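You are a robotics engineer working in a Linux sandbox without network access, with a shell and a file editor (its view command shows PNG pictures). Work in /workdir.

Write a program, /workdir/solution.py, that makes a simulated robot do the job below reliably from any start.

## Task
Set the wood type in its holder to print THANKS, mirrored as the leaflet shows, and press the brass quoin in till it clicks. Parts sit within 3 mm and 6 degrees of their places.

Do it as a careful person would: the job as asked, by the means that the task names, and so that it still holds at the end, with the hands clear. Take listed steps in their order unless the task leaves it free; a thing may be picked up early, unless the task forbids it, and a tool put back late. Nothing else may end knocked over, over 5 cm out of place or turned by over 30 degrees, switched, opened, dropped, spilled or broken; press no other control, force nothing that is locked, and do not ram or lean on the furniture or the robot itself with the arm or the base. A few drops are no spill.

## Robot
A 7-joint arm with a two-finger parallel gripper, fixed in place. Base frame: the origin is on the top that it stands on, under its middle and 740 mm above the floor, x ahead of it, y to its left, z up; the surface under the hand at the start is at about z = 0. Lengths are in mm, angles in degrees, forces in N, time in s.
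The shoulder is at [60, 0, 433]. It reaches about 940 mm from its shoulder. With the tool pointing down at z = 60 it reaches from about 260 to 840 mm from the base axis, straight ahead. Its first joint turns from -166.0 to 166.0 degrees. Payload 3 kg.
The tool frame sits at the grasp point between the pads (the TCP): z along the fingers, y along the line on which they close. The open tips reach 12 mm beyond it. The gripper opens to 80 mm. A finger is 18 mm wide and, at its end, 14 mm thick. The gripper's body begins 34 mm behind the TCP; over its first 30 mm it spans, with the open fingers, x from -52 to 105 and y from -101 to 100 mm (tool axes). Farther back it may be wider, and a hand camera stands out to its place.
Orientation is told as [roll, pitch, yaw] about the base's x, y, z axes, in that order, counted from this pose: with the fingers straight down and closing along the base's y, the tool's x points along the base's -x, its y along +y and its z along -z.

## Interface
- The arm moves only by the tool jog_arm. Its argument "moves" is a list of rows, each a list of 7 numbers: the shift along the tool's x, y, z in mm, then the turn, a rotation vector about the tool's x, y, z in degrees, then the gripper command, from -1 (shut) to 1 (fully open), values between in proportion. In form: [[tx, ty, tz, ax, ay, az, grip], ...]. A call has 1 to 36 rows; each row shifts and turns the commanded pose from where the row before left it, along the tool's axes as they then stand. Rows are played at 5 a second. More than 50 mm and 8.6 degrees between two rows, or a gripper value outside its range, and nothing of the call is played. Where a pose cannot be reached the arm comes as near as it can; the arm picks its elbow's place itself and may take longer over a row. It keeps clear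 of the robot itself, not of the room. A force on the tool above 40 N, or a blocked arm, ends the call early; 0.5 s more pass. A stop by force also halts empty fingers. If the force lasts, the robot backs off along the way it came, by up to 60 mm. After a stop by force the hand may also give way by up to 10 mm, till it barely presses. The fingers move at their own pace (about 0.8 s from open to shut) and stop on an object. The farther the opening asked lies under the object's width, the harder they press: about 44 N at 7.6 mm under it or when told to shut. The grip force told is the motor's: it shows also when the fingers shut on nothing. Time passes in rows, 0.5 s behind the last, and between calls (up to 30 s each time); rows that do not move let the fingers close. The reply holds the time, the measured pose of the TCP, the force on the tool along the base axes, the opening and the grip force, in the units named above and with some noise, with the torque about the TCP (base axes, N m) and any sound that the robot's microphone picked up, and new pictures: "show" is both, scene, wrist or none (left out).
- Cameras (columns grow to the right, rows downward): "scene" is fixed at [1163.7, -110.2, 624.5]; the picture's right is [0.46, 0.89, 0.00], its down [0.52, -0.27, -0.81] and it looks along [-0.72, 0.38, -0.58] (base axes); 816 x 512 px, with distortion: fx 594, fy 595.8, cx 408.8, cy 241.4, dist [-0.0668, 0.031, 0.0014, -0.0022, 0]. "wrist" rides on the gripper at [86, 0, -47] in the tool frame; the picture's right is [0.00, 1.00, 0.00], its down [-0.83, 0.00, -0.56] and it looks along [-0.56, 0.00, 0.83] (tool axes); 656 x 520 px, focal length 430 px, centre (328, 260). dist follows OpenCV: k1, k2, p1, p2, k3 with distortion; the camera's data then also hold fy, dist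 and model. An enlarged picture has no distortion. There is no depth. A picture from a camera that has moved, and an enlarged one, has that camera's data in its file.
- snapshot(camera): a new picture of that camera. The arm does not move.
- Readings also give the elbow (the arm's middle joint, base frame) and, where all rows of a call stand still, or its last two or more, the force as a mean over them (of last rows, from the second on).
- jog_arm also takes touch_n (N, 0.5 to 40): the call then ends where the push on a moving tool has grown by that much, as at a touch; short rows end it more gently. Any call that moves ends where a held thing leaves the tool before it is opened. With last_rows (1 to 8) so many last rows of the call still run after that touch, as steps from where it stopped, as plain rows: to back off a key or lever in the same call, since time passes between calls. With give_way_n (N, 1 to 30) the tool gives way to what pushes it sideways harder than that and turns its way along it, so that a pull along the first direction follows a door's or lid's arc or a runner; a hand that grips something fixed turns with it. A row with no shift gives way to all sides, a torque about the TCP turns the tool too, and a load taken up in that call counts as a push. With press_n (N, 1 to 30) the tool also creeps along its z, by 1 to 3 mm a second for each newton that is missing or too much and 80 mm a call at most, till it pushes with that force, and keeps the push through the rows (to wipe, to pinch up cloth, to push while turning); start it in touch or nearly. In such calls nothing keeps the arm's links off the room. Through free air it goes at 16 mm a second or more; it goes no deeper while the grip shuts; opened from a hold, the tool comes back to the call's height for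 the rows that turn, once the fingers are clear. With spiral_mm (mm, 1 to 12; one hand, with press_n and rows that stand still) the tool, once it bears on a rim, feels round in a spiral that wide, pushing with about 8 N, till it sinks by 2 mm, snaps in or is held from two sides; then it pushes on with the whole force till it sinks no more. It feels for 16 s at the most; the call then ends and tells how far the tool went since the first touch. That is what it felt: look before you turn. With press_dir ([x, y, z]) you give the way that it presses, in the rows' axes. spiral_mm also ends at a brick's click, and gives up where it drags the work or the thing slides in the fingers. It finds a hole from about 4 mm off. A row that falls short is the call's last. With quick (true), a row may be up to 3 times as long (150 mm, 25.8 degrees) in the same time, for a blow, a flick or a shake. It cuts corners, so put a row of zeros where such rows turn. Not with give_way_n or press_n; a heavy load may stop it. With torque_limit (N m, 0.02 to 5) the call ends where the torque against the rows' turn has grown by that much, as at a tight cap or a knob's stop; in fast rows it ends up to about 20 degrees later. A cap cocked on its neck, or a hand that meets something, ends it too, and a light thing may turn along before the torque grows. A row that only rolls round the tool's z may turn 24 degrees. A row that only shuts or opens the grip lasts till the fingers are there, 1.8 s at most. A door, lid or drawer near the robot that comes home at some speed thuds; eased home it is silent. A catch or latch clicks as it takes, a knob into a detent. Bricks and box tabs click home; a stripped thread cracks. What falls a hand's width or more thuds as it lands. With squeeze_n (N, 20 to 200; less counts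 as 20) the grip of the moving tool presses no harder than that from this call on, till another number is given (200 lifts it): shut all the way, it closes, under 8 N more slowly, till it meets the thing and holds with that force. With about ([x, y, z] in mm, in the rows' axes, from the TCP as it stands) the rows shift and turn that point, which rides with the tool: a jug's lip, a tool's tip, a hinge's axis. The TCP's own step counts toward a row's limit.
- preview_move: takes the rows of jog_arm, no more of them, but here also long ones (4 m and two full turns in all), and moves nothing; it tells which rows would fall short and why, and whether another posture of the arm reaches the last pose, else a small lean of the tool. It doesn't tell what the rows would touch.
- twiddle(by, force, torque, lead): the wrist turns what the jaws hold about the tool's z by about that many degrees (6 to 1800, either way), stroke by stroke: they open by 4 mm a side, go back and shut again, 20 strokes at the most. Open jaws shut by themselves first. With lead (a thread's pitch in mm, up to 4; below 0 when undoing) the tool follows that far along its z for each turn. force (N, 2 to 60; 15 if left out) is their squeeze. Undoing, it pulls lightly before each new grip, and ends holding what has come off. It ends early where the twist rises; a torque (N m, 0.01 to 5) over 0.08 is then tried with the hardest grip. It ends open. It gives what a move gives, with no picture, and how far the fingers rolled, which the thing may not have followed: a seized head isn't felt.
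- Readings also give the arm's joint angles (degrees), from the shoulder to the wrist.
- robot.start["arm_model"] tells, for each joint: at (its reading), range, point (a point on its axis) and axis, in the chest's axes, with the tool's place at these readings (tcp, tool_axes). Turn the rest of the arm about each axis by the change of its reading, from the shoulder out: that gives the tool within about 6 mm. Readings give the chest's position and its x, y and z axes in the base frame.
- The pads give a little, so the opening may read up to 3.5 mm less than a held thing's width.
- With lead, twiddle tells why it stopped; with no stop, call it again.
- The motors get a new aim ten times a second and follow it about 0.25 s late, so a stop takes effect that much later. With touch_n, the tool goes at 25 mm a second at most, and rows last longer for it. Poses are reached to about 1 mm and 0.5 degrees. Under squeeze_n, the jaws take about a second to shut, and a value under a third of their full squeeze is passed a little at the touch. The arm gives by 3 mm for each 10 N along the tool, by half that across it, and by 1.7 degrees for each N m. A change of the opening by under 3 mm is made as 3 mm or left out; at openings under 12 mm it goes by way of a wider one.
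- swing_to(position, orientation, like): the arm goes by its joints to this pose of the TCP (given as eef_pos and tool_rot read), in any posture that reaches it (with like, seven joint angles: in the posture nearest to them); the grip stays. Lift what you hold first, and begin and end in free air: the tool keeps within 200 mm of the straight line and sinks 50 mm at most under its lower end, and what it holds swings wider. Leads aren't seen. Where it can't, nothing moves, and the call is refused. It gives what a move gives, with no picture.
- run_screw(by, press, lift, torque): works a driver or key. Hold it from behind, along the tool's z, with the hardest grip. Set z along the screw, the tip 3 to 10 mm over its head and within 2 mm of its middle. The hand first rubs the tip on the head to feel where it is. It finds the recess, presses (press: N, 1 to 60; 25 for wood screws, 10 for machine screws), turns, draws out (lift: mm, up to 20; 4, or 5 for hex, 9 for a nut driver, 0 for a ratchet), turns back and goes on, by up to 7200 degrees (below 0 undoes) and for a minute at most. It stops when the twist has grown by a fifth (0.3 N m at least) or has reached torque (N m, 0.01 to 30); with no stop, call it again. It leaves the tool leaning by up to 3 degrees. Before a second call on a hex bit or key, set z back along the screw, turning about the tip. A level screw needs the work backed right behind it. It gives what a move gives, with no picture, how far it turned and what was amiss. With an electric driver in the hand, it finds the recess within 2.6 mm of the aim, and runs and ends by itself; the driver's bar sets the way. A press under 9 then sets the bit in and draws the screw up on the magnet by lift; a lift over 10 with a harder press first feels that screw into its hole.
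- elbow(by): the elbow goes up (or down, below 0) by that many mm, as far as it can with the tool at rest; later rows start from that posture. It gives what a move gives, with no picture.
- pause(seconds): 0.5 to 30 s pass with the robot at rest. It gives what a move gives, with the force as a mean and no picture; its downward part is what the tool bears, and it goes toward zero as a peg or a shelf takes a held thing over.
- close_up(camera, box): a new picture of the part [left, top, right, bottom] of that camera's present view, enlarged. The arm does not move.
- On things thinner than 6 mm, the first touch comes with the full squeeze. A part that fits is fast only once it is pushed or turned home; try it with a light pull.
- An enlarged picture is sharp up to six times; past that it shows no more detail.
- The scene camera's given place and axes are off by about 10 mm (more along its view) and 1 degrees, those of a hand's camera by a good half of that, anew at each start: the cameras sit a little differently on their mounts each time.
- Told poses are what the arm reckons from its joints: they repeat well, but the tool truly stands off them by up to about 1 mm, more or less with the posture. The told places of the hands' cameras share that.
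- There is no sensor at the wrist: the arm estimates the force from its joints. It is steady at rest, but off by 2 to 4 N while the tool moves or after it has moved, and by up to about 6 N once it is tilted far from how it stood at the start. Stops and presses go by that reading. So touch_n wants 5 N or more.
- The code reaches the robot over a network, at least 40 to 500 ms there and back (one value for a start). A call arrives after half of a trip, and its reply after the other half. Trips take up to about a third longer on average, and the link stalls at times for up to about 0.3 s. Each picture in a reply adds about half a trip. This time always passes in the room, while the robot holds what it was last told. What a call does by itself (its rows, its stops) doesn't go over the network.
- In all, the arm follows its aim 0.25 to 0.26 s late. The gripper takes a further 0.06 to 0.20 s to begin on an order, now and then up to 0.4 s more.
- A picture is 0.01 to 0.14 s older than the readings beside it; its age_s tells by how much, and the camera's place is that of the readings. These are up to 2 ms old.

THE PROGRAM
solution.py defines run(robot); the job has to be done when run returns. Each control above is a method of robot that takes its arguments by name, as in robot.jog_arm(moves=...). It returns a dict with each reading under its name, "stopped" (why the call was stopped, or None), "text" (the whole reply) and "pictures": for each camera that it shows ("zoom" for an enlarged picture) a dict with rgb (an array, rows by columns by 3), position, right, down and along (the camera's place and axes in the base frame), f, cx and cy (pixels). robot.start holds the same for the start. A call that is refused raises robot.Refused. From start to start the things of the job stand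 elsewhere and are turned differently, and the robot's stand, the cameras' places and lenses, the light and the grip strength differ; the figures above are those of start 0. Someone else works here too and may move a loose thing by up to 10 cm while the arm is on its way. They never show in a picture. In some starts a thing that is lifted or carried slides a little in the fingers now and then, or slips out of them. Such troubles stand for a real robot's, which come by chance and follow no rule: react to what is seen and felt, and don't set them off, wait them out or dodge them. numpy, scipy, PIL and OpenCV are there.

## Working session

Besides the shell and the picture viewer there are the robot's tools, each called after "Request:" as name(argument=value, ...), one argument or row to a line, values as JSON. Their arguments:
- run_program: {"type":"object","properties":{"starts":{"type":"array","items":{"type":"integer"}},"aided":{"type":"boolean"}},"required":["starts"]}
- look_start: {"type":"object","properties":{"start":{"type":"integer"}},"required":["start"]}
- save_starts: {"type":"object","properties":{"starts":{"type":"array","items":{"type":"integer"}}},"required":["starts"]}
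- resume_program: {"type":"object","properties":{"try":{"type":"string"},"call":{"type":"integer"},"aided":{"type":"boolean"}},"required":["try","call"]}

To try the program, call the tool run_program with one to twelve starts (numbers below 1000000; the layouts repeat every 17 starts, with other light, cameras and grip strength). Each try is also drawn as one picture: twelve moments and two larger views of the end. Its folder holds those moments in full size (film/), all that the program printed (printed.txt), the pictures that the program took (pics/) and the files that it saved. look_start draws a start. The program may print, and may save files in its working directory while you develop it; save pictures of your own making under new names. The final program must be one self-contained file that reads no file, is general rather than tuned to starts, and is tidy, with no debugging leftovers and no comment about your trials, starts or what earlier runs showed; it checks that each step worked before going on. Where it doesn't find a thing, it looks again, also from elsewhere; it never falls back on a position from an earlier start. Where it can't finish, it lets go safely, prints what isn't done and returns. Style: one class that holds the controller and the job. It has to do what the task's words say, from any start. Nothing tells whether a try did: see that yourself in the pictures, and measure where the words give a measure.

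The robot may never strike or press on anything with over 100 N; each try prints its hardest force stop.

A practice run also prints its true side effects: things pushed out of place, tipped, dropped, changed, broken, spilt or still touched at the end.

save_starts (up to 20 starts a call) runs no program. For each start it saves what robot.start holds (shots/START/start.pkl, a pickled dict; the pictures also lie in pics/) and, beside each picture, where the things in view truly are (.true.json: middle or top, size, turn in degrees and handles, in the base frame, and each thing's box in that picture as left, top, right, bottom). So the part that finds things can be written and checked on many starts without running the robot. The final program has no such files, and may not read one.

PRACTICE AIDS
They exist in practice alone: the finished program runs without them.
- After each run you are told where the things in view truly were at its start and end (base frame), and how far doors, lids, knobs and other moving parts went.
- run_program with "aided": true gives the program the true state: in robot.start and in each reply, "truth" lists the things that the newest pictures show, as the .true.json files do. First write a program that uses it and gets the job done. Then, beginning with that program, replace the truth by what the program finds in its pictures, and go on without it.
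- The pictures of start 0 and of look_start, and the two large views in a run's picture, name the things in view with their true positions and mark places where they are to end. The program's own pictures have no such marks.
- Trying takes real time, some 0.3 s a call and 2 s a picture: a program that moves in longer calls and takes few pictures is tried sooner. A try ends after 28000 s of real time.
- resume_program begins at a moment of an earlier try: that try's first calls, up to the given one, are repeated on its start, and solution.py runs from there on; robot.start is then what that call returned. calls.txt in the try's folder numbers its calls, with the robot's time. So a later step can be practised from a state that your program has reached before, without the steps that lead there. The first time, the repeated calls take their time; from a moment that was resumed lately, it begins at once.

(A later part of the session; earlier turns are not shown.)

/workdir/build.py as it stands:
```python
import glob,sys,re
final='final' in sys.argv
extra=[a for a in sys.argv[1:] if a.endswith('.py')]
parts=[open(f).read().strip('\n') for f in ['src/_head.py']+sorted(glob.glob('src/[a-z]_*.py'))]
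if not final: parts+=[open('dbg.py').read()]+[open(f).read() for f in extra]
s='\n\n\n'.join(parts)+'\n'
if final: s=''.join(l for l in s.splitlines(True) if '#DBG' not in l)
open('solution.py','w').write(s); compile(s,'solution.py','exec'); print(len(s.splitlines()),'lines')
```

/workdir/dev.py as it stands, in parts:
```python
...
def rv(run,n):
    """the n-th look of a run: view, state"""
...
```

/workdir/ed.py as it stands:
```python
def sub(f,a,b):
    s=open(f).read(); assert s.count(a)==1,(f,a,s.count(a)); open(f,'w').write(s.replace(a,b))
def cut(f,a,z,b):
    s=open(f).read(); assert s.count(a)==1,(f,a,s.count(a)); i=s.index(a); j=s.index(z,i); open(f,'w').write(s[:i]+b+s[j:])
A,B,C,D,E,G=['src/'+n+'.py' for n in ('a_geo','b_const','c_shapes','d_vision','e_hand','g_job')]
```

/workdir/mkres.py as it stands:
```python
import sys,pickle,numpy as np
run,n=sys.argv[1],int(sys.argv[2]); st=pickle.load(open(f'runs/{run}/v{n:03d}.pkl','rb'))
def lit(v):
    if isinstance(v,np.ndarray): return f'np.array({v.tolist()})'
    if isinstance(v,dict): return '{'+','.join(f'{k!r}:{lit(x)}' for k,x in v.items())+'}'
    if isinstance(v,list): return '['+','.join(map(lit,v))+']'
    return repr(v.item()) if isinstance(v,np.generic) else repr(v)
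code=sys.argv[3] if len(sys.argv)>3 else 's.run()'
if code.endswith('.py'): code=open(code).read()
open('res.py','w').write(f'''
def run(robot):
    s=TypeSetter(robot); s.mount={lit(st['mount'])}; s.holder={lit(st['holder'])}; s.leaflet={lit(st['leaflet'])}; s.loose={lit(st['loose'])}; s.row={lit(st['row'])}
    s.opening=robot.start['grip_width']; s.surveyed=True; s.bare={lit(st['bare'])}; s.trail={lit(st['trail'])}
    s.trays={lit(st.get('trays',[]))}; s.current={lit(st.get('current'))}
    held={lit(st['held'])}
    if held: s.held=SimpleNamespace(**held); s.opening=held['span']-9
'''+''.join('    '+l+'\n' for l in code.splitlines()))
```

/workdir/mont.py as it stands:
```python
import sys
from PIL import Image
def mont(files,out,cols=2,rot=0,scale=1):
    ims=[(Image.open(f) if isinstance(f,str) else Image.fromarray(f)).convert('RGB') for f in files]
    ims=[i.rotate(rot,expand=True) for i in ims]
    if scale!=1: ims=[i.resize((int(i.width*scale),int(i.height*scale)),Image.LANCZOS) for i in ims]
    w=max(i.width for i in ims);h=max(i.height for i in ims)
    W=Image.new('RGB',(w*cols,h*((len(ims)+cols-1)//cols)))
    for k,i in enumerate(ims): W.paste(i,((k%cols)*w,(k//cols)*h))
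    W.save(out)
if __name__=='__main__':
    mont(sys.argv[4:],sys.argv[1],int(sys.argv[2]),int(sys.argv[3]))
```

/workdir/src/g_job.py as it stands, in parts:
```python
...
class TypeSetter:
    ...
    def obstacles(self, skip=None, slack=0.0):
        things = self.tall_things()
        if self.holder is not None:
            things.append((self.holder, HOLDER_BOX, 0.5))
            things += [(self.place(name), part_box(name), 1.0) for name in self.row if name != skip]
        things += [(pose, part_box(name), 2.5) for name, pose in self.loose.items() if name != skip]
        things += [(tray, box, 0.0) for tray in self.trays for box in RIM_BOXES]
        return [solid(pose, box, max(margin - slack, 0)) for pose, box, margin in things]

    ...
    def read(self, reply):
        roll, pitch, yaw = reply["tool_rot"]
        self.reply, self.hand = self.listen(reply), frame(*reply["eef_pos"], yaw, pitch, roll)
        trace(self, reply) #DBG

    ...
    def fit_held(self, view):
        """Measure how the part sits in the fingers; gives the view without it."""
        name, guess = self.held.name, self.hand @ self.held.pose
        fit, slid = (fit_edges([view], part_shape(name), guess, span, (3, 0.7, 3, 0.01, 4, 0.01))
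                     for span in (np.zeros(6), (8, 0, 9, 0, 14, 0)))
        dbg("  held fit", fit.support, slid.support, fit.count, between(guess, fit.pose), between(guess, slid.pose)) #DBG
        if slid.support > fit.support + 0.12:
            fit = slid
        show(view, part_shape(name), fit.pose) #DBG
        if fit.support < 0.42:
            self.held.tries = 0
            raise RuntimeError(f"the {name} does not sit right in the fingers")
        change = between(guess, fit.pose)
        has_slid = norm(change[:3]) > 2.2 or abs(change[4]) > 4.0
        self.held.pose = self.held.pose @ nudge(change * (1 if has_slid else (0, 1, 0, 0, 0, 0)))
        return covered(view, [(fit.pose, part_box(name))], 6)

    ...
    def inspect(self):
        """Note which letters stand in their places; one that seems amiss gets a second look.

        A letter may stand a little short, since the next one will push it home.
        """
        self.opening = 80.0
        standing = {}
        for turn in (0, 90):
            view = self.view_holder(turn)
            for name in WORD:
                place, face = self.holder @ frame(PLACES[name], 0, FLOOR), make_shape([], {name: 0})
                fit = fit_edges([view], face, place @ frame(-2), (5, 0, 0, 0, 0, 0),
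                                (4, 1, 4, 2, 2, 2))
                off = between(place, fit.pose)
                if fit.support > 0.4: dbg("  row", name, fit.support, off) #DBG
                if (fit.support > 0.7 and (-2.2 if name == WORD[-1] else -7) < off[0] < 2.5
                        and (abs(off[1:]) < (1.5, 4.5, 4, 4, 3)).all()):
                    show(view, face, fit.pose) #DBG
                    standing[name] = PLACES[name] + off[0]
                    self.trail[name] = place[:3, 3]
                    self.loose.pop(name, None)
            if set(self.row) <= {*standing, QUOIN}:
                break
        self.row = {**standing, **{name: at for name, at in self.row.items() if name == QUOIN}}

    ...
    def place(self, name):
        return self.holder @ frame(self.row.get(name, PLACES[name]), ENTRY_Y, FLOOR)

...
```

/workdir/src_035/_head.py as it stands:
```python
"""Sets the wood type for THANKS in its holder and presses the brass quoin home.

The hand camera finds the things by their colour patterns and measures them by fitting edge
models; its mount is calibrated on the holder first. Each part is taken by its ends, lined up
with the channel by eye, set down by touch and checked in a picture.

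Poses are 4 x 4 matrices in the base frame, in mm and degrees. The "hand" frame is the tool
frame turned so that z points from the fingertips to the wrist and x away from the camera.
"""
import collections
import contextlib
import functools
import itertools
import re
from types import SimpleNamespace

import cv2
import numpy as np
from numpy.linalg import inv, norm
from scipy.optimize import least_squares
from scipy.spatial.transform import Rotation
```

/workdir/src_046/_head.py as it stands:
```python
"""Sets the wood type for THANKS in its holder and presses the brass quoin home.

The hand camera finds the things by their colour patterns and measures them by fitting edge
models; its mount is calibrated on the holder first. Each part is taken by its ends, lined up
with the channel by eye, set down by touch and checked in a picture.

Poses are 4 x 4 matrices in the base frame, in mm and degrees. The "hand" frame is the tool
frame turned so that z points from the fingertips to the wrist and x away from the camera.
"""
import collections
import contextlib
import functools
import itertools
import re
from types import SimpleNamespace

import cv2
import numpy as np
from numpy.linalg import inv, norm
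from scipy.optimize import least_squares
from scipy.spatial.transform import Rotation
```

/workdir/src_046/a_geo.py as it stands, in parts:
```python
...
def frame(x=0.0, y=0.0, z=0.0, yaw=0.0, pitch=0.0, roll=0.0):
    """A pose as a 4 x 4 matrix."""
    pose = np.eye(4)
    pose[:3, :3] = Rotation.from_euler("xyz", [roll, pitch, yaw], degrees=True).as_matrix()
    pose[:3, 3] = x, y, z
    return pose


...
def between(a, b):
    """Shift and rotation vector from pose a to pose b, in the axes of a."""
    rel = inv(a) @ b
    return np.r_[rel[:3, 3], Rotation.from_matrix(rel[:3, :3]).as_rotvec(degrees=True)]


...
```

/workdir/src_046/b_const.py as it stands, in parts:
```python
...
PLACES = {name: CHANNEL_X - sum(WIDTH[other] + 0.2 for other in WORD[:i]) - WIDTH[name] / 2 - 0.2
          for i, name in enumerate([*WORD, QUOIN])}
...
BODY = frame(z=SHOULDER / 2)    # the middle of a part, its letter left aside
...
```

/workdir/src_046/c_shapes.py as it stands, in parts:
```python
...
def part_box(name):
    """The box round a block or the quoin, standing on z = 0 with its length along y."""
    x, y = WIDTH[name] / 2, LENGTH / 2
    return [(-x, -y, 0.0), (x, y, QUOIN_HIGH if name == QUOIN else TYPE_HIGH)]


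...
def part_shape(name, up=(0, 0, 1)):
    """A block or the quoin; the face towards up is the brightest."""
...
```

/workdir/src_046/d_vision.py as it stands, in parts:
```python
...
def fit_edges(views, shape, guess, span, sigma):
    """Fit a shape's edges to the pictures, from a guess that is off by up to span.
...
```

```bash
cd /workdir && grep -h "held fit" runs/02[578]*/log.txt runs/03[15]*/log.txt runs/04[568]*/log.txt | awk '$5<0.55' | cut -c1-130; grep -h "held fit" runs/02[578]*/log.txt runs/03[15]*/log.txt runs/04[568]*/log.txt | wc -l; grep -n "def fit_edges" -A48 src/d_vision.py
```

```text
417s p40   held fit 0.10 0.60 117 [-1.6 -0.5 -1.7 0.0 -0.3 0.0] [0.6 -1.1 -4.6 0.0 -0.3 0.0]
468s p44   held fit 0.31 0.36 121 [-0.5 -0.1 -1.0 -0.0 0.3 0.0] [-3.4 0.2 -0.4 0.0 3.5 -0.0]
594s p56   held fit 0.48 0.48 64 [0.3 -0.1 0.0 0.0 -0.3 0.0] [0.9 0.0 0.2 0.0 -3.7 0.0]
298s p24   held fit 0.25 0.78 106 [-0.8 0.3 1.2 0.0 -0.4 -0.0] [-1.3 0.4 -0.8 0.0 0.5 -0.0]
86s p11   held fit 0.19 0.62 83 [0.2 -0.6 0.0 0.0 0.1 -0.0] [1.9 -0.0 -1.4 0.0 -2.2 0.0]
204s p22   held fit 0.21 0.80 83 [0.1 -0.6 0.1 0.0 0.1 -0.0] [0.3 -0.5 -4.0 0.0 -0.0 0.0]
438s p38   held fit 0.25 0.67 92 [0.3 0.1 -0.3 -0.0 -1.4 -0.0] [-0.4 0.2 -4.1 0.0 1.9 -0.0]
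536s p47   held fit 0.48 0.48 108 [0.3 -0.3 -0.3 -0.0 -0.5 -0.0] [0.4 -0.3 -0.3 -0.0 -0.5 -0.0]
256s p22   held fit 0.25 0.85 125 [-0.9 -0.1 -1.7 0.0 -3.7 0.0] [-1.5 -0.3 -10.3 0.0 10.6 0.0]
748s p60   held fit 0.29 0.85 64 [0.9 0.3 -0.4 -0.0 -2.7 0.0] [0.8 0.3 -1.9 -0.0 -1.6 0.0]
517s p44   held fit 0.18 0.88 116 [0.2 -0.4 -0.5 -0.0 -0.3 -0.0] [0.4 -0.4 -3.1 -0.0 -0.7 -0.0]
93s p11   held fit 0.27 0.67 102 [-0.7 0.2 0.4 -0.0 0.8 0.0] [-1.0 0.1 -0.6 -0.0 0.2 0.0]
103s p12   held fit 0.28 0.79 102 [-0.7 0.1 0.5 0.0 0.9 -0.0] [-0.6 0.1 -0.7 0.0 0.1 -0.0]
322s p31   held fit 0.22 0.65 119 [-0.4 -0.8 0.4 0.0 2.4 -0.0] [-0.0 -0.7 -3.1 0.0 -1.1 0.0]
91s p11   held fit 0.15 0.79 112 [-0.1 -0.7 -0.6 0.0 -0.3 -0.0] [0.3 -0.6 -3.4 0.0 -0.9 0.0]
124s p14   held fit 0.24 0.90 126 [0.6 -0.7 0.4 0.0 -0.9 -0.0] [0.4 -0.7 -3.5 0.0 0.4 0.0]
341s p34   held fit 0.17 0.59 121 [-0.2 -0.6 -0.5 0.0 -3.2 0.0] [-0.4 -0.6 -2.3 0.0 -1.0 0.0]
529s p53   held fit 0.19 0.80 65 [-0.4 0.7 1.3 -0.0 -0.7 0.0] [-0.6 0.5 -1.0 -0.0 -2.8 0.0]
88s p11   held fit 0.11 0.62 106 [-0.1 0.2 0.2 -0.0 -0.0 -0.0] [-0.4 0.2 -7.9 -0.0 0.0 0.0]
154s p17   held fit 0.14 0.62 116 [-0.8 0.2 0.4 -0.0 -0.4 -0.0] [-0.8 0.2 -1.5 -0.0 -0.5 0.0]
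456s p44   held fit 0.34 0.66 111 [1.6 -0.3 0.1 0.0 -5.8 -0.0] [1.1 -0.3 -1.0 0.0 -1.0 0.0]
120s p11   held fit 0.17 0.97 69 [0.6 -0.0 0.6 0.0 -0.1 0.0] [0.9 -0.0 -1.0 -0.0 -1.4 -0.0]
273s p21   held fit 0.22 0.76 85 [0.4 -0.4 -0.5 -0.0 -1.8 -0.0] [-0.4 -0.4 -5.2 -0.0 2.6 -0.0]
1031s p75   held fit 0.16 0.79 43 [0.1 0.1 -0.5 0.0 0.2 -0.0] [-1.1 -0.1 -1.4 0.0 1.2 -0.0]
274s p24   held fit 0.21 0.81 69 [0.0 -0.1 1.2 -0.0 -0.9 -0.0] [-0.3 -0.1 -1.5 -0.0 1.8 0.0]
99s p11   held fit 0.27 0.82 107 [0.8 -0.1 0.3 0.0 0.3 0.0] [1.2 -0.1 -0.9 -0.0 -1.2 -0.0]
269s p25   held fit 0.17 0.72 79 [-0.4 0.1 0.0 0.0 -0.3 -0.0] [-0.4 0.1 -3.1 -0.0 -0.0 0.0]
443s p40   held fit 0.15 0.72 82 [-0.2 0.1 -0.1 0.0 -0.3 -0.0] [-0.2 0.1 -2.7 -0.0 0.2 0.0]
203s p23   held fit 0.54 0.80 110 [-0.3 -0.1 -1.4 0.0 0.3 0.0] [1.3 -0.6 -0.5 0.0 -0.4 0.0]
331s p27   held fit 0.25 0.95 124 [0.7 0.0 0.0 0.0 -2.1 -0.0] [0.1 0.0 -5.6 -0.0 1.3 0.0]
805s p68   held fit 0.27 0.86 67 [0.3 0.0 -1.4 0.0 0.2 -0.0] [1.4 0.1 -4.2 -0.0 -5.6 0.0]
369s p33   held fit 0.25 0.66 85 [0.1 -0.5 0.1 0.0 -0.3 -0.0] [0.1 -0.5 -6.6 0.0 0.2 0.0]
435s p39   held fit 0.49 0.58 110 [-0.0 -0.5 -0.4 0.0 -0.1 -0.0] [0.1 -0.5 -0.8 0.0 -1.0 0.0]
830s p77   held fit 0.24 0.59 64 [-0.0 -0.5 -0.0 0.0 2.1 -0.0] [0.8 -0.5 -1.2 -0.0 -2.6 -0.0]
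616s p54   held fit 0.26 0.67 87 [-0.6 -0.2 0.3 -0.0 -0.5 0.0] [0.8 0.2 -3.2 0.0 -0.7 -0.0]
598s p49   held fit 0.18 0.63 81 [0.1 -0.1 0.1 -0.0 -0.1 -0.0] [0.0 -0.2 -2.3 0.0 0.9 0.0]
321s p32   held fit 0.29 0.75 75 [-0.4 0.0 -0.4 0.0 -0.9 0.0] [0.3 0.1 -8.6 0.0 -2.4 0.0]
558s p53   held fit 0.23 0.74 45 [1.1 0.1 -0.7 -0.0 -1.1 0.0] [-1.2 -0.1 -1.4 0.0 1.8 -0.0]
683s p54   held fit 0.31 0.70 98 [1.8 -0.1 0.1 -0.0 -3.8 -0.0] [1.5 -0.1 -0.6 -0.0 -0.8 -0.0]
206s p20   held fit 0.24 0.75 108 [0.1 -0.0 0.4 0.0 1.9 -0.0] [-1.2 0.3 -0.8 0.0 0.2 -0.0]
83s p11   held fit 0.37 0.94 34 [0.4 0.1 -0.4 -0.0 -0.2 0.0] [0.7 0.1 -1.8 -0.0 -2.0 -0.0]
271s p29   held fit 0.35 0.25 34 [0.3 0.2 0.0 0.0 0.7 0.0] [0.0 0.3 -10.2 0.0 1.0 0.0]
337s p36   held fit 0.48 1.00 34 [-1.3 -0.2 -0.2 0.0 -0.1 -0.0] [-1.3 -0.2 -0.7 0.0 -0.0 -0.0]
410s p44   held fit 0.26 0.62 30 [0.1 0.2 -0.2 -0.0 0.2 0.0] [0.0 0.2 -1.7 0.0 0.3 0.0]
251s p23   held fit 0.51 0.53 78 [-0.8 -0.4 0.4 0.0 1.9 0.0] [-0.5 -0.4 -0.1 0.0 -1.1 0.0]
320s p29   held fit 0.51 0.54 65 [0.6 -0.3 -0.9 0.0 -4.3 0.0] [0.5 -0.4 -0.9 0.0 -4.3 0.0]
96s p11   held fit 0.13 0.87 108 [-1.8 -0.0 0.4 -0.0 0.6 0.0] [-1.6 -0.0 3.3 0.0 0.6 -0.0]
131s p14   held fit 0.36 0.85 124 [-0.2 0.6 0.4 -0.0 -0.6 -0.0] [3.0 0.0 3.4 -0.0 -0.5 -0.0]
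169s p17   held fit 0.24 0.68 113 [-2.4 -0.0 1.2 0.0 1.2 -0.0] [-2.5 -0.0 4.5 -0.0 1.1 0.0]
247s p23   held fit 0.28 0.89 102 [-2.4 -0.1 0.5 -0.0 1.7 0.0] [-2.6 -0.0 4.1 -0.0 0.5 0.0]
122s p11   held fit 0.10 0.79 107 [1.0 0.4 0.8 -0.0 -0.2 0.0] [1.5 0.4 3.2 0.0 -0.0 0.0]
213s p17   held fit 0.30 0.74 111 [-1.0 -0.1 0.2 0.0 0.9 0.0] [1.9 0.4 2.2 -0.0 -1.1 -0.0]
305s p23   held fit 0.19 0.67 115 [0.1 0.1 -1.1 0.0 3.9 -0.0] [-1.9 -0.4 3.4 -0.0 1.1 0.0]
152s p14   held fit 0.17 0.87 102 [-0.5 -0.1 0.5 0.0 -0.9 -0.0] [-0.7 -0.1 -4.1 0.0 0.2 -0.0]
196s p17   held fit 0.19 0.60 81 [-0.1 -0.1 0.3 0.0 -0.2 -0.0] [-0.2 -0.1 -4.6 0.0 0.5 -0.0]
235s p20   held fit 0.23 0.89 100 [0.1 -0.0 0.3 -0.0 -0.3 0.0] [-0.1 -0.0 -3.5 -0.0 0.9 0.0]
275s p23   held fit 0.54 0.66 79 [0.5 -0.1 0.9 0.0 -1.6 -0.0] [-0.2 0.1 1.1 0.0 0.3 -0.0]
361s p29   held fit 0.18 0.77 66 [-0.6 0.1 -0.2 -0.0 2.0 -0.0] [-0.7 0.1 -2.1 0.0 3.2 0.0]
248s p23   held fit 0.52 0.43 66 [0.0 -0.3 0.4 -0.0 -0.2 -0.0] [2.4 0.1 -0.7 0.0 -6.3 0.0]
350s p32   held fit 0.52 0.51 66 [0.4 0.3 -0.8 -0.0 3.3 0.0] [0.5 -0.0 -0.9 -0.0 3.3 0.0]
120s p14   held fit 0.17 0.83 123 [-0.2 0.2 0.9 -0.0 -0.9 0.0] [-0.2 0.2 -3.5 0.0 -0.7 -0.0]
148s p17   held fit 0.13 0.71 108 [-0.5 0.2 -0.5 -0.0 -0.4 0.0] [-0.1 0.2 -3.9 0.0 -2.3 0.0]
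1296s p112   held fit 0.17 0.52 65 [-0.1 -0.0 -0.5 -0.0 -0.7 -0.0] [-0.1 0.1 -1.7 0.0 1.6 0.0]
465s p42   held fit 0.20 0.48 87 [-1.8 0.3 1.3 0.0 1.1 -0.0] [-6.7 -0.1 -0.4 0.0 9.4 -0.0]
224s p20   held fit 0.21 0.96 127 [0.0 -0.2 -0.4 0.0 -2.4 0.0] [-0.1 -0.2 -2.6 0.0 -0.7 0.0]
96s p11   held fit 0.17 0.65 90 [-0.0 -0.4 0.3 -0.0 0.9 -0.0] [0.4 -0.4 -2.0 -0.0 -0.9 -0.0]
353s p33   held fit 0.19 0.68 120 [-0.3 0.0 -0.6 -0.0 -0.8 -0.0] [-0.1 0.0 -3.4 -0.0 -1.3 -0.0]
539s p49   held fit 0.14 0.80 64 [-0.4 0.2 0.8 0.0 -0.3 -0.0] [0.1 0.2 -2.1 0.0 -2.7 -0.0]
288s p26   held fit 0.22 0.68 71 [-0.1 0.1 0.8 0.0 -0.4 -0.0] [-0.3 0.1 -1.3 0.0 0.6 -0.0]
522s p46   held fit 0.31 0.63 43 [-1.6 0.3 0.2 0.0 1.0 -0.0] [-0.9 0.0 -1.3 0.0 1.1 -0.0]
118s p11   held fit 0.16 0.84 108 [0.3 0.2 0.2 -0.0 -0.8 0.0] [0.1 0.2 -2.6 0.0 0.8 0.0]
370s p31   held fit 0.20 0.85 118 [0.5 -0.1 0.0 0.0 -0.2 -0.0] [0.5 -0.1 -4.0 -0.0 0.4 -0.0]
587s p47   held fit 0.11 0.75 116 [0.3 -0.1 -0.0 0.0 -0.5 0.0] [0.2 -0.1 -2.9 0.0 0.2 0.0]
746s p60   held fit 0.25 0.71 64 [0.6 -0.1 0.6 -0.0 0.9 -0.0] [1.6 -0.1 -0.6 -0.0 -4.3 -0.0]
412s p34   held fit 0.45 0.64 116 [0.3 0.1 1.4 -0.0 -2.8 0.0] [-0.0 0.2 1.2 -0.0 0.7 0.0]
514s p42   held fit 0.51 0.61 64 [-0.8 0.3 -0.9 -0.0 5.0 0.0] [-0.4 0.2 -0.8 -0.0 0.6 0.0]
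456
208:def fit_edges(views, shape, guess, span, sigma):
209-    """Fit a shape's edges to the pictures, from a guess that is off by up to span.
210-
211-    sigma tells how far the guess is trusted. The result's support is the share of the
212-    visible edges that lie on edges of the pictures.
213-    """
214-    span, sigma = np.array(span, float), np.array(sigma, float)
215-    pose = guess
216-    for part in (1.0, 0.25) if span.any() else ():
217-        pose = sweep_edges(views, shape, pose, span * part)
218-    for reach in (5, 4, 3, 3, 2, 2, 2):
219-        seen = probe(views, shape, pose, reach)
220-        if seen is None:
221-            return SimpleNamespace(pose=guess, support=0.0, count=0)
222-        left, mid, right = seen.steepness[:, :-2], seen.steepness[:, 1:-1], seen.steepness[:, 2:]
223-        offsets, strength = np.arange(mid.shape[1]) * 0.5 - reach + 0.5, seen.strength[:, 1:-1]
224-        merit = np.sqrt(strength) * np.exp(-(offsets / reach) ** 2) * (mid >= left) * (mid > right)
225-        at = np.arange(len(mid)), merit.argmax(axis=1)
226-        bend = np.minimum(left[at] - 2 * mid[at] + right[at], -1e-6)
227-        found = offsets[at[1]] + np.clip(0.25 * (left[at] - right[at]) / bend, -0.5, 0.5)
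228-        clear = np.clip((strength[at] - 0.012) / 0.04, 0, 1) * (merit[at] > 0)
229-        drift, step = between(guess, pose), np.zeros(6)
230-        for _ in range(5):
231-            miss = found - seen.moves @ step
232-            weight = seen.weight * clear / (1 + (miss / (0.25 * reach)) ** 2) ** 2
233-            normal = seen.moves.T @ (seen.moves * weight[:, None]) + np.diag(sigma ** -2)
234-            step = np.linalg.solve(normal, seen.moves.T @ (weight * found) - drift / sigma ** 2)
235-        pose = pose @ nudge(step)
236-    support = np.average((abs(miss) < 1.0) * clear, weights=seen.weight)
237-    return SimpleNamespace(pose=pose, support=support, count=len(found), views=views, weight=weight,
238-                           points=seen.points, across=seen.across,
239-                           pixels=seen.pixels + found[:, None] * seen.across)
240-
241-
242-def fit_level(views, name, guess, shift, turn):
243-    """Fit a part that lies flat on the face that the guess has down, within shift and turn."""
244-    up = upward(guess)
245-    slant = np.degrees(np.cross(guess[2, :3], up))
246-    level = guess @ BODY @ nudge([0, 0, 0, *-slant]) @ inv(BODY)
247-    return fit_edges(views, part_shape(name, up), level, np.r_[[shift] * 3, turn * np.abs(up)],
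248-                     np.r_[5 - 2 * np.abs(up), 0.3 + 8 * np.abs(up)])
249-
250-
251-def fit_part(views, name, guess, shift, turn):
252-    """The same for a part that may also lean on something."""
253-    best = fit_level(views, name, guess, shift, turn)
254-    if best.support < 0.7:
255-        up, top = upward(guess), frame(*(guess @ BODY)[:3, 3] + (0, 0, 10))
256-        pivots = [top @ frame(yaw=side) for side in range(0, 360, 45)]
```

```bash
cd /workdir && cat dev.py | head -40; grep -n "def sweep_edges" -A22 src/d_vision.py
```

```text
import functools, collections, contextlib, re, itertools, pickle, glob, json
import numpy as np, cv2
from numpy.linalg import inv, norm
from scipy.spatial.transform import Rotation
from scipy.optimize import least_squares
from mont import mont
exec(open('/workdir/src/a_geo.py').read())
def load(run,i): return pickle.load(open(glob.glob(f'/workdir/runs/{run}/{i:03d}_*.pkl')[0],'rb'))
from types import SimpleNamespace
np.set_printoptions(suppress=True,linewidth=200)
for _f in sorted(glob.glob('/workdir/src/[b-f]_*.py')): exec(open(_f).read())
def overlay(view,shape,pose,k=1,im=None,col=(255,0,0)):
    if im is None: im=cv2.resize(np.clip(view.rgb-12,0,255).astype(np.uint8),None,fx=k,fy=k,interpolation=cv2.INTER_CUBIC)
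    s=probe([view],shape,pose,1)
    if s is not None:
        for u in s.pixels: cv2.circle(im,tuple((((u+.5)*k-.5)*16).astype(int)),10,col,-1,cv2.LINE_AA,4)
    return im
def truth(s):
    T={}
    for c in('scene','wrist'):
        for t in json.load(open(f'/workdir/shots/{s}/pics/000_{c}.true.json'))['things']:
            n=t['name']; n=n.split()[1].upper() if n.startswith('letter') else ('qtray' if n=='quoin tray' else n.split()[-1]); T[n]=t
    return T
def rv(run,n):
    """the n-th look of a run: view, state"""
    d=f'/workdir/runs/{run}'; st=pickle.load(open(f'{d}/v{n:03d}.pkl','rb'))
    for f in sorted(glob.glob(f'{d}/pics/*_wrist.json')):
        j=json.load(open(f))
        if norm(np.array(j['position'])-st['told'][:3,3])<0.01: break
    else: raise KeyError(n)
    j['rgb']=cv2.imread(f[:-5]+'.png')[...,::-1]; j.setdefault('f',429.5)
    v=make_view(j,st['mount']); st['hand']=v.told@inv(CAMERA)
    return covered(v,[(st['hand'],b) for b in finger_boxes(st['width'])],6),SimpleNamespace(**st)
def dbg(*a): print(*[(np.round(v[:3,3],1) if getattr(v,'shape',0)==(4,4) else round(v,2) if isinstance(v,float) else v) for v in a])
187:def sweep_edges(views, shape, pose, span):
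188-    """The pose on a grid within span (shift and turn) whose edges lie best on the pictures'."""
189-    seen = probe(views, shape, pose, 1)
190-    if seen is None:
191-        return pose
192-    travel = np.sqrt((seen.moves ** 2).mean(axis=0)) * span
193-    reach = int(min(90, (abs(seen.moves) @ span).max() + 3))
194-    seen = probe(views, shape, pose, reach)
195-    step = 0.8
196-    while np.prod(2 * np.ceil(travel / step) + 1) > 25000:
197-        step *= 1.15
198-    axes = [np.linspace(-s, s, int(2 * np.ceil(t / step) + 1)) for s, t in zip(span, travel)]
199-    trials = np.stack(np.meshgrid(*axes), axis=-1).reshape(-1, 6)
200-    gain = np.tanh(seen.strength / 0.12).astype(np.float32)
201-    gain = cv2.GaussianBlur(gain, (0, 1), 1.2 * step) * np.sqrt(seen.weight)[:, None]
202-    scores = np.zeros(len(trials))
203-    for row, move in zip(gain, seen.moves):
204-        scores += row[np.clip(2 * (trials @ move + reach) + 0.5, 0, len(row) - 1).astype(int)]
205-    return pose @ nudge(trials[scores.argmax()])
206-
207-
208-def fit_edges(views, shape, guess, span, sigma):
209-    """Fit a shape's edges to the pictures, from a guess that is off by up to span.
```

```bash
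cd /workdir && cat > t_held.py <<'E'
from dev import *
import sys,time,random
from multiprocessing import Pool
SIG=(3, 0.7, 3, 0.01, 4, 0.01)
def m0(v,name,g):
    fit,slid=(fit_edges([v],part_shape(name),g,s,SIG) for s in (np.zeros(6),(8,0,9,0,14,0)))
    return slid if slid.support>fit.support+.12 else fit
def multi(turns,span):
    def m(v,name,g):
        sh=part_shape(name); fit=fit_edges([v],sh,g,np.zeros(6),SIG)
        slid=max((fit_edges([v],sh,g@BODY@frame(pitch=t)@inv(BODY),span,SIG) for t in turns),key=lambda f:f.support-abs(between(g,f.pose)[4])*0.004)
        return slid if slid.support>fit.support+.12 else fit
    return m
M={'m0':m0,'5x3':multi((0,-6,6,-12,12),(8,0,9,0,3,0)),'3x5':multi((0,-9,9),(8,0,9,0,5,0)),'7x0':multi((0,-4,4,-8,8,-12,12),(8,0,9,0,0,0))}
def job(a):
    run,n=a; v,st=rv(run,n); name=st.held['name']; g=st.hand@st.held['pose']
    fits={k:m(v,name,g) for k,m in M.items()}
    ref=max(fits.values(),key=lambda f:f.support-abs(between(g,f.pose)[4])*0.004)
    out=[(k,'real',round(f.support,2),between(ref.pose,f.pose)[[0,2,4]].round(1)) for k,f in fits.items()]
    r=random.Random(n)
    if ref.support>.6:
      for _ in range(2):
        g2=ref.pose@BODY@frame(r.uniform(-4,4),0,r.uniform(-3,8),0,r.choice([0,r.uniform(-11,11)]))@inv(BODY)
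        for k,m in M.items():
            f=m(v,name,g2); out.append((k,'syn',round(f.support,2),between(ref.pose,f.pose)[[0,2,4]].round(1)))
    return run,n,name,round(ref.support,2),between(g,ref.pose)[[0,2,4]].round(1),out
if __name__=='__main__':
    cases=[]
    for f in sorted(glob.glob('runs/04[568]*/log.txt')+glob.glob('runs/035*/log.txt')):
        cases+=[(f.split('/')[1],int(n)) for n in re.findall(r' p(\d+)   held fit',open(f).read())]
    t=time.time(); R=Pool().map(job,cases); print(len(cases),time.time()-t)
    for kind in ('real','syn'):
        for k in M:
            e=np.array([abs(o[3]) for r in R for o in r[5] if o[0]==k and o[1]==kind])
            print(kind,k,len(e),'x>2:',(e[:,0]>2).sum(),'z>2:',(e[:,1]>2).sum(),'pitch>4:',(e[:,2]>4).sum())
    for r in R:
        if any(o[1]=='real' and (abs(o[3])>(2,2,4)).any() for o in r[5]): print(r[:5],[(o[0],o[2],o[3].tolist()) for o in r[5] if o[1]=='real' and (abs(o[3])>(2,2,4)).any()])
E
nproc; OMP_NUM_THREADS=1 OPENBLAS_NUM_THREADS=1 timeout 560 python3 t_held.py | cut -c1-250
```

```text
2
208 231.7407193183899
real m0 208 x>2: 2 z>2: 0 pitch>4: 3
real 5x3 208 x>2: 0 z>2: 0 pitch>4: 1
real 3x5 208 x>2: 1 z>2: 0 pitch>4: 2
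real 7x0 208 x>2: 1 z>2: 0 pitch>4: 0
syn m0 390 x>2: 7 z>2: 4 pitch>4: 8
syn 5x3 390 x>2: 8 z>2: 4 pitch>4: 6
syn 3x5 390 x>2: 5 z>2: 1 pitch>4: 7
syn 7x0 390 x>2: 10 z>2: 6 pitch>4: 8
('035_start5110', 17, 'A', np.float64(0.76), array([-0.1,  3.5, -0.3])) [('m0', np.float64(0.68), [-2.3, 1.0, 1.5]), ('3x5', np.float64(0.68), [-2.3, 1.0, 1.5]), ('7x0', np.float64(0.68), [-2.3, 1.0, 1.5])]
('035_start5110', 29, 'quoin', np.float64(0.68), array([ 3.7,  4. , -4.3])) [('m0', np.float64(0.56), [-0.4, 0.0, 4.3]), ('5x3', np.float64(0.56), [-0.4, 0.0, 4.3]), ('3x5', np.float64(0.56), [-0.4, 0.0, 4.3])]
('048_start864', 112, 'quoin', np.float64(0.54), array([ 0.3, -1.8, -2.8])) [('m0', np.float64(0.52), [-0.4, 0.1, 4.4]), ('3x5', np.float64(0.52), [-0.4, 0.1, 4.4])]
('048_start867', 42, 'S', np.float64(0.73), array([-1.7, -0.4,  0.5])) [('m0', np.float64(0.48), [-5.0, -0.0, 8.9])]
```

```bash
cd /workdir && python3 - <<'E'
s=open('t_held.py').read()
s=s.replace("M={'m0':m0,'5x3':multi((0,-6,6,-12,12),(8,0,9,0,3,0)),'3x5':multi((0,-9,9),(8,0,9,0,5,0)),'7x0':multi((0,-4,4,-8,8,-12,12),(8,0,9,0,0,0))}",
'''def spans(ss):
    def m(v,name,g):
        fits=[fit_edges([v],part_shape(name),g,s,SIG) for s in [np.zeros(6),*ss]]
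        slid=max(fits[1:],key=lambda f:f.support)
        return slid if slid.support>fits[0].support+.12 else fits[0]
    return m
M={'m0':m0,'n':spans([(3,0,3,0,3,0),(8,0,9,0,14,0)]),'f':spans([(8,0,9,0,0,0),(8,0,9,0,14,0)]),'nf':spans([(3,0,3,0,3,0),(8,0,9,0,0,0),(8,0,9,0,14,0)])}''')
open('t_held.py','w').write(s)
E
OMP_NUM_THREADS=1 OPENBLAS_NUM_THREADS=1 timeout 560 python3 t_held.py | cut -c1-250
```

```text
208 130.50078463554382
real m0 208 x>2: 1 z>2: 0 pitch>4: 2
real n 208 x>2: 0 z>2: 0 pitch>4: 1
real f 208 x>2: 0 z>2: 0 pitch>4: 0
real nf 208 x>2: 0 z>2: 0 pitch>4: 0
syn m0 390 x>2: 5 z>2: 3 pitch>4: 8
syn n 390 x>2: 3 z>2: 0 pitch>4: 4
syn f 390 x>2: 4 z>2: 1 pitch>4: 5
syn nf 390 x>2: 3 z>2: 0 pitch>4: 4
('035_start5110', 29, 'quoin', np.float64(0.68), array([ 3.7,  4. , -4.3])) [('m0', np.float64(0.56), [-0.4, 0.0, 4.3]), ('n', np.float64(0.56), [-0.4, 0.0, 4.3])]
('048_start867', 42, 'S', np.float64(0.66), array([-1.9, -0.6,  1.2])) [('m0', np.float64(0.48), [-4.8, 0.2, 8.2])]
```

```bash
cd /workdir && python3 - <<'E'
from ed import *
sub(G,'''        fit, slid = (fit_edges([view], part_shape(name), guess, span, (3, 0.7, 3, 0.01, 4, 0.01))
                     for span in (np.zeros(6), (8, 0, 9, 0, 14, 0)))
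''','''        fit, *searches = (fit_edges([view], part_shape(name), guess, (shift, 0, shift, 0, lean, 0),
                                    (3, 0.7, 3, 0.01, 4, 0.01))
                          for shift, lean in ((0, 0), (3, 3), (9, 0), (9, 14)))
        slid = max(searches, key=lambda other: other.support)
''')
sub(G,'''            things += [(self.place(name), part_box(name), 1.0) for name in self.row if name != skip]
''','''            # A letter that stands short counts at its place, to which the next part pushes it.
            things += [(self.place(name) @ frame(PLACES[name] - at), part_box(name), 1.0)
                       for name, at in self.row.items() if name != skip]
''')
sub(G,'since the next one will push it home','since the next part will push it home')
E
grep -n " 47[3-9]\.[0-9] s" runs/048_start867/calls.txt | tr '\n' ';'; python3 mkres.py 048_start867 43 && python3 build.py res.py
```

```text
291:291 474.1 s jog_arm;292:292 475.3 s jog_arm;293:293 476.5 s jog_arm;294:294 476.6 s preview_move;295:295 478.3 s jog_arm;296:296 479.4 s pause;297:297 479.4 s snapshot;1554 lines
```

Request:
resume_program(
  try="048_start867",
  call=293,
)

```text
start 867: the program ran to its end; ended at 528 s after 43 calls; force stops 1, the hardest at 40 N; side effects: none; picture: runs/049_start867/film.png
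truly, at the start (base frame, mm): iron type holder middle [533.0, 275.0, 11.0], turned -90.0 degrees; letter t block middle [291.0, 242.0, 18.0], turned 36.0 degrees; letter h block middle [718.0, 191.0, 18.0], turned 10.0 degrees; letter a block middle [249.0, 315.0, 18.0], turned 25.0 degrees; letter n block middle [184.0, 280.0, 18.0], turned 35.0 degrees; letter k block middle [712.0, 278.0, 18.0], turned 3.0 degrees; letter s block middle [813.0, 204.0, 18.0], turned 5.0 degrees; brass quoin middle [762.0, 227.0, 17.0], turned 8.0 degrees; wood type tray middle [240.0, 261.0, 8.0], turned 31.0 degrees; letter e block middle [226.0, 206.0, 18.0], turned 28.0 degrees; wood type leaflet middle [496.0, 550.0, 133.0], turned 5.0 degrees
truly, at the end (base frame, mm): iron type holder middle [533.0, 275.0, 11.0], turned -90.0 degrees; letter t block middle [532.0, 198.0, 24.0], turned -90.0 degrees; letter h block middle [532.0, 224.0, 24.0], turned -90.0 degrees; letter a block middle [533.0, 253.0, 24.0], turned -90.0 degrees; letter n block middle [533.0, 282.0, 24.0], turned -90.0 degrees; letter k block middle [533.0, 309.0, 24.0], turned -91.0 degrees; letter s block middle [533.0, 336.0, 24.0], turned -91.0 degrees; brass quoin middle [534.0, 356.0, 23.0], turned 90.0 degrees; wood type leaflet middle [496.0, 550.0, 133.0], turned 5.0 degrees; quoin tray middle [760.0, 239.0, 8.0], turned 8.0 degrees; letter y block middle [794.0, 290.0, 18.0], turned 11.0 degrees; wood type tray middle [240.0, 261.0, 8.0], turned 31.0 degrees; letter e block middle [226.0, 206.0, 18.0], turned 28.0 degrees
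THANKS is set and the quoin has clicked.
```

```bash
cd /workdir && grep -v "^      \." runs/049_start867/log.txt | grep -v "row [THANK]\|  holder" | cut -c1-150 | head -24; echo; grep -v "^      \." runs/048_start879/log.txt | awk '/STRESS drop T/{f=1} /plan H/{f=0} f' | grep -v "  holder\|tray\|  part [A-SU-Z]\|lump" | cut -c1-150 | head -24
```

```text
480s p1   row S 1.00 [-2.0 -0.1 0.8 -0.1 0.7 -0.4]
480s p1 plan quoin 0 14.30 2 [3.5 0.0 22.5 360.0 0.0] pick [764.0 228.7 29.4 7.8] put [532.6 358.9 34.4 89.7]
487s p2   hover fit 0.93 94 [1.3 -1.6 -0.6 0.0 0.0 -0.3] <762.0 226.8 6.3 y7.5> 0.04
490s p2   at pick [-0.2 0.6 0.2 -0.3 0.2 0.3]
498s p3   held fit 0.72 0.74 65 [0.2 0.3 -0.0 0.0 0.1 -0.0] [0.3 0.3 -0.1 0.0 0.2 -0.0]
502s p3   off [-0.7 0.1 13.4 0.2 -0.0 -0.1]
503s p3    ! stopped in row 7: touch  F [0.4, -0.3, 0.4] w 41.40
503s p3   depth 0 [0.9 1.1 1.8 -0.3 0.1 -0.1]
510s p4   row S 0.96 [-0.0 -0.0 0.7 -0.1 0.7 -0.4]
518s p5    ! stopped in row 9: touch  F [0.0, -0.1, 1.5] w 0.00
518s p5   top [-0.5 -0.2 2.3 0.0 -0.1 0.2]
521s p5    ! stopped in row 10: touch  F [-0.3, -0.2, 0.7] w 0.00
521s p5   pressed 20 [-0.3 -0.5 2.3 -0.0 -0.1 -0.3]
523s p5    ! stopped in row 10: the force on the tool passed its limit at 40 N (the readings are from after the stop); the commanded pose is now the m
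523s p5   pressed 26 [-0.3 -0.2 1.1 0.1 0.1 -0.4]
528s p6   row S 1.00 [-0.1 -0.0 0.6 -0.0 0.7 -0.3]

104s p10 STRESS drop T holder [390.8 -197.1 88.6 -117.2 35.2 3.7]
106s p10 SETBACK the T is not in the fingers any more
115s p12   part T 0.79 0.65 <416.8 -192.1 9.6 y-23.3> 0.11
115s p12   part T 0.63 0.19 <394.6 -234.2 5.9 y-115.1> 0.01
115s p12   part T 0.56 0.14 <337.5 -77.7 5.8 y131.1> 0.01
115s p12   part T 0.56 0.31 <428.3 -206.3 7.0 y157.0> 0.00
115s p12   part T 0.55 0.24 <431.8 -198.2 5.9 y-23.0> 0.01
115s p12 SETBACK the fingers cannot get at the T
135s p14   part T 0.80 0.98 <413.3 -199.6 11.1 y156.7> 0.02
135s p14 plan T 0 0.00 2 [0.0 0.0 22.5 180.0 0.0] pick [413.3 -199.6 33.6 -23.3] put [396.4 -224.7 34.4 64.5]
148s p15   hover fit 0.98 160 [-0.1 -0.2 1.7 0.0 0.1 -0.1] <413.5 -199.5 12.8 y156.6> 0.05
152s p15   at pick [-0.3 0.2 0.0 -0.1 0.1 -0.0]
162s p16   held fit 0.76 0.76 110 [0.3 -0.2 -0.8 0.0 -1.0 0.0] [0.3 -0.2 -0.8 0.0 -1.0 0.0]
166s p16   off [-3.5 0.6 13.3 0.2 0.0 0.1]
167s p16   off [-3.0 0.4 13.2 -0.2 -0.3 0.1]
170s p16    ! stopped in row 6: touch  F [1.1, 0.0, 1.1] w 41.40
170s p16   depth 0 [-4.0 -0.3 0.9 0.1 0.1 0.1]
172s p16    ! stopped in row 7: touch  F [1.0, 2.1, -0.2] w 41.40
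172s p16   slid [-0.0 -0.7 0.9 -0.0 0.1 0.1]
181s p17   row T 0.95 [0.6 -0.2 -0.9 0.3 0.1 0.2]
```

```bash
cd /workdir && python3 build.py final && awk 'length>100' solution.py | wc -l && grep -n "dbg\|DBG\|pickle\|open(\|truth\|start [0-9]\|trial run\|runs/" solution.py | head; python3 - <<'E'
import ast,re
src=open('/workdir/solution.py').read(); t=ast.parse(src)
names=[n.name for n in ast.walk(t) if isinstance(n,(ast.FunctionDef,ast.ClassDef))]
for n in t.body:
    if isinstance(n,ast.Assign): names+=[x.id for tg in n.targets for x in ast.walk(tg) if isinstance(x,ast.Name)]
    if isinstance(n,(ast.Import,ast.ImportFrom)): names+=[a.asname or a.name for a in n.names]
print('unused:',[n for n in names if len(re.findall(r'\b'+n+r'\b',src))<2])
print('classes:',[n.name for n in ast.walk(t) if isinstance(n,ast.ClassDef)])
E
sed -n 1,32p solution.py; awk '/def route\(self/{f=1} /def set_fingers/{f=0} f' solution.py | grep -v "^$" | sed -n '1,3p;9,40p;66,100p'; cp solution.py final_050.py
```

```text
1484 lines
0
unused: ['__init__']
classes: ['TypeSetter']
"""Sets the wood type for THANKS in its holder and presses the brass quoin home.

The hand camera finds the things by their colour patterns and measures them by fitting edge
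models; its mount is calibrated on the holder first. Each part is taken by its ends, lined up
with the channel by eye, set down by touch and checked in a picture.

Poses are 4 x 4 matrices in the base frame, in mm and degrees. The "hand" frame is the tool
frame turned so that z points from the fingertips to the wrist and x away from the camera.
"""
import collections
import contextlib
import functools
import itertools
import re
from types import SimpleNamespace

import cv2
import numpy as np
from numpy.linalg import inv, norm
from scipy.optimize import least_squares
from scipy.spatial.transform import Rotation


# ---------------------------------------------------------------- geometry
def frame(x=0.0, y=0.0, z=0.0, yaw=0.0, pitch=0.0, roll=0.0):
    """A pose as a 4 x 4 matrix."""
    pose = np.eye(4)
    pose[:3, :3] = Rotation.from_euler("xyz", [roll, pitch, yaw], degrees=True).as_matrix()
    pose[:3, 3] = x, y, z
    return pose


    def route(self, start, goal):
        return next(self.routes(start, goal), None)
    def rows(self, path):
        if not all(legs):
            return False
        most = 32 // sum(len(leg) > 1 for leg in legs)
        path = [leg[i] for leg in legs
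                for i in np.unique(np.linspace(0, len(leg) - 1, most).round().astype(int))]
        try:
            reply = self.listen(self.robot.preview_move(moves=self.rows(path)))
        except self.robot.Refused:
            return False
        return "would fall short" not in reply
    def reachable(self, *poses):
        """Whether the arm can come down from above on each of these poses in turn."""
        legs, start = [], self.hand
        for pose in poses:
            legs += [self.route(start, lifted(pose, HOVER)), [pose]]
            start = lifted(pose, HOVER)
        return self.previewed(*legs)
    def choose(self, options, test):
        """The first option that passes a test of the arm's reach, or None.
        The arm takes its plain posture when the best ones fail; with a part, only when all do.
        """
        chosen = next(filter(test, options if self.held else options[:6]), None)
        if chosen is None and options:
            self.untwist()
            chosen = next(filter(test, options), None)
        return chosen
    # ------------------------------------------------------------ moving
    def listen(self, reply):
        for sound in re.findall("snap|click|pop", str(reply.get("heard"))):
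            self.clicked = sound != "pop"
        return reply
    def read(self, reply):
            self.move(goal)
    def untwist(self):
        """Rise high above the things and bring the arm into its plain posture there.
        The hand leans outward on the way up if the wrist is at the end of its range.
        """
        outward = float(self.bearing(self.hand[:3, 3]))
        above = self.shoulder * (1, 1, 0) + apply(frame(yaw=outward), (500, 0, 420))
        turned = frame(yaw=-outward) @ frame(*-self.hand[:3, 3]) @ self.hand
        paths = (self.route(self.hand, frame(*above, outward, -lean) @ turned)
                 for lean in (0, 20, 40, 60))
        path = next(filter(self.previewed, paths), None)
        if path:
            self.play(path)
        elif self.hand[2, 3] < above[2]:
            self.move(lifted(self.hand, 80))
        if self.hand[2, 3] > above[2] - 40:
            self.read(self.robot.swing_to(position=above.tolist(), orientation=[0, 0, outward],
                                          like=[outward, *PLAIN_POSTURE]))
            self.check_hold()
```

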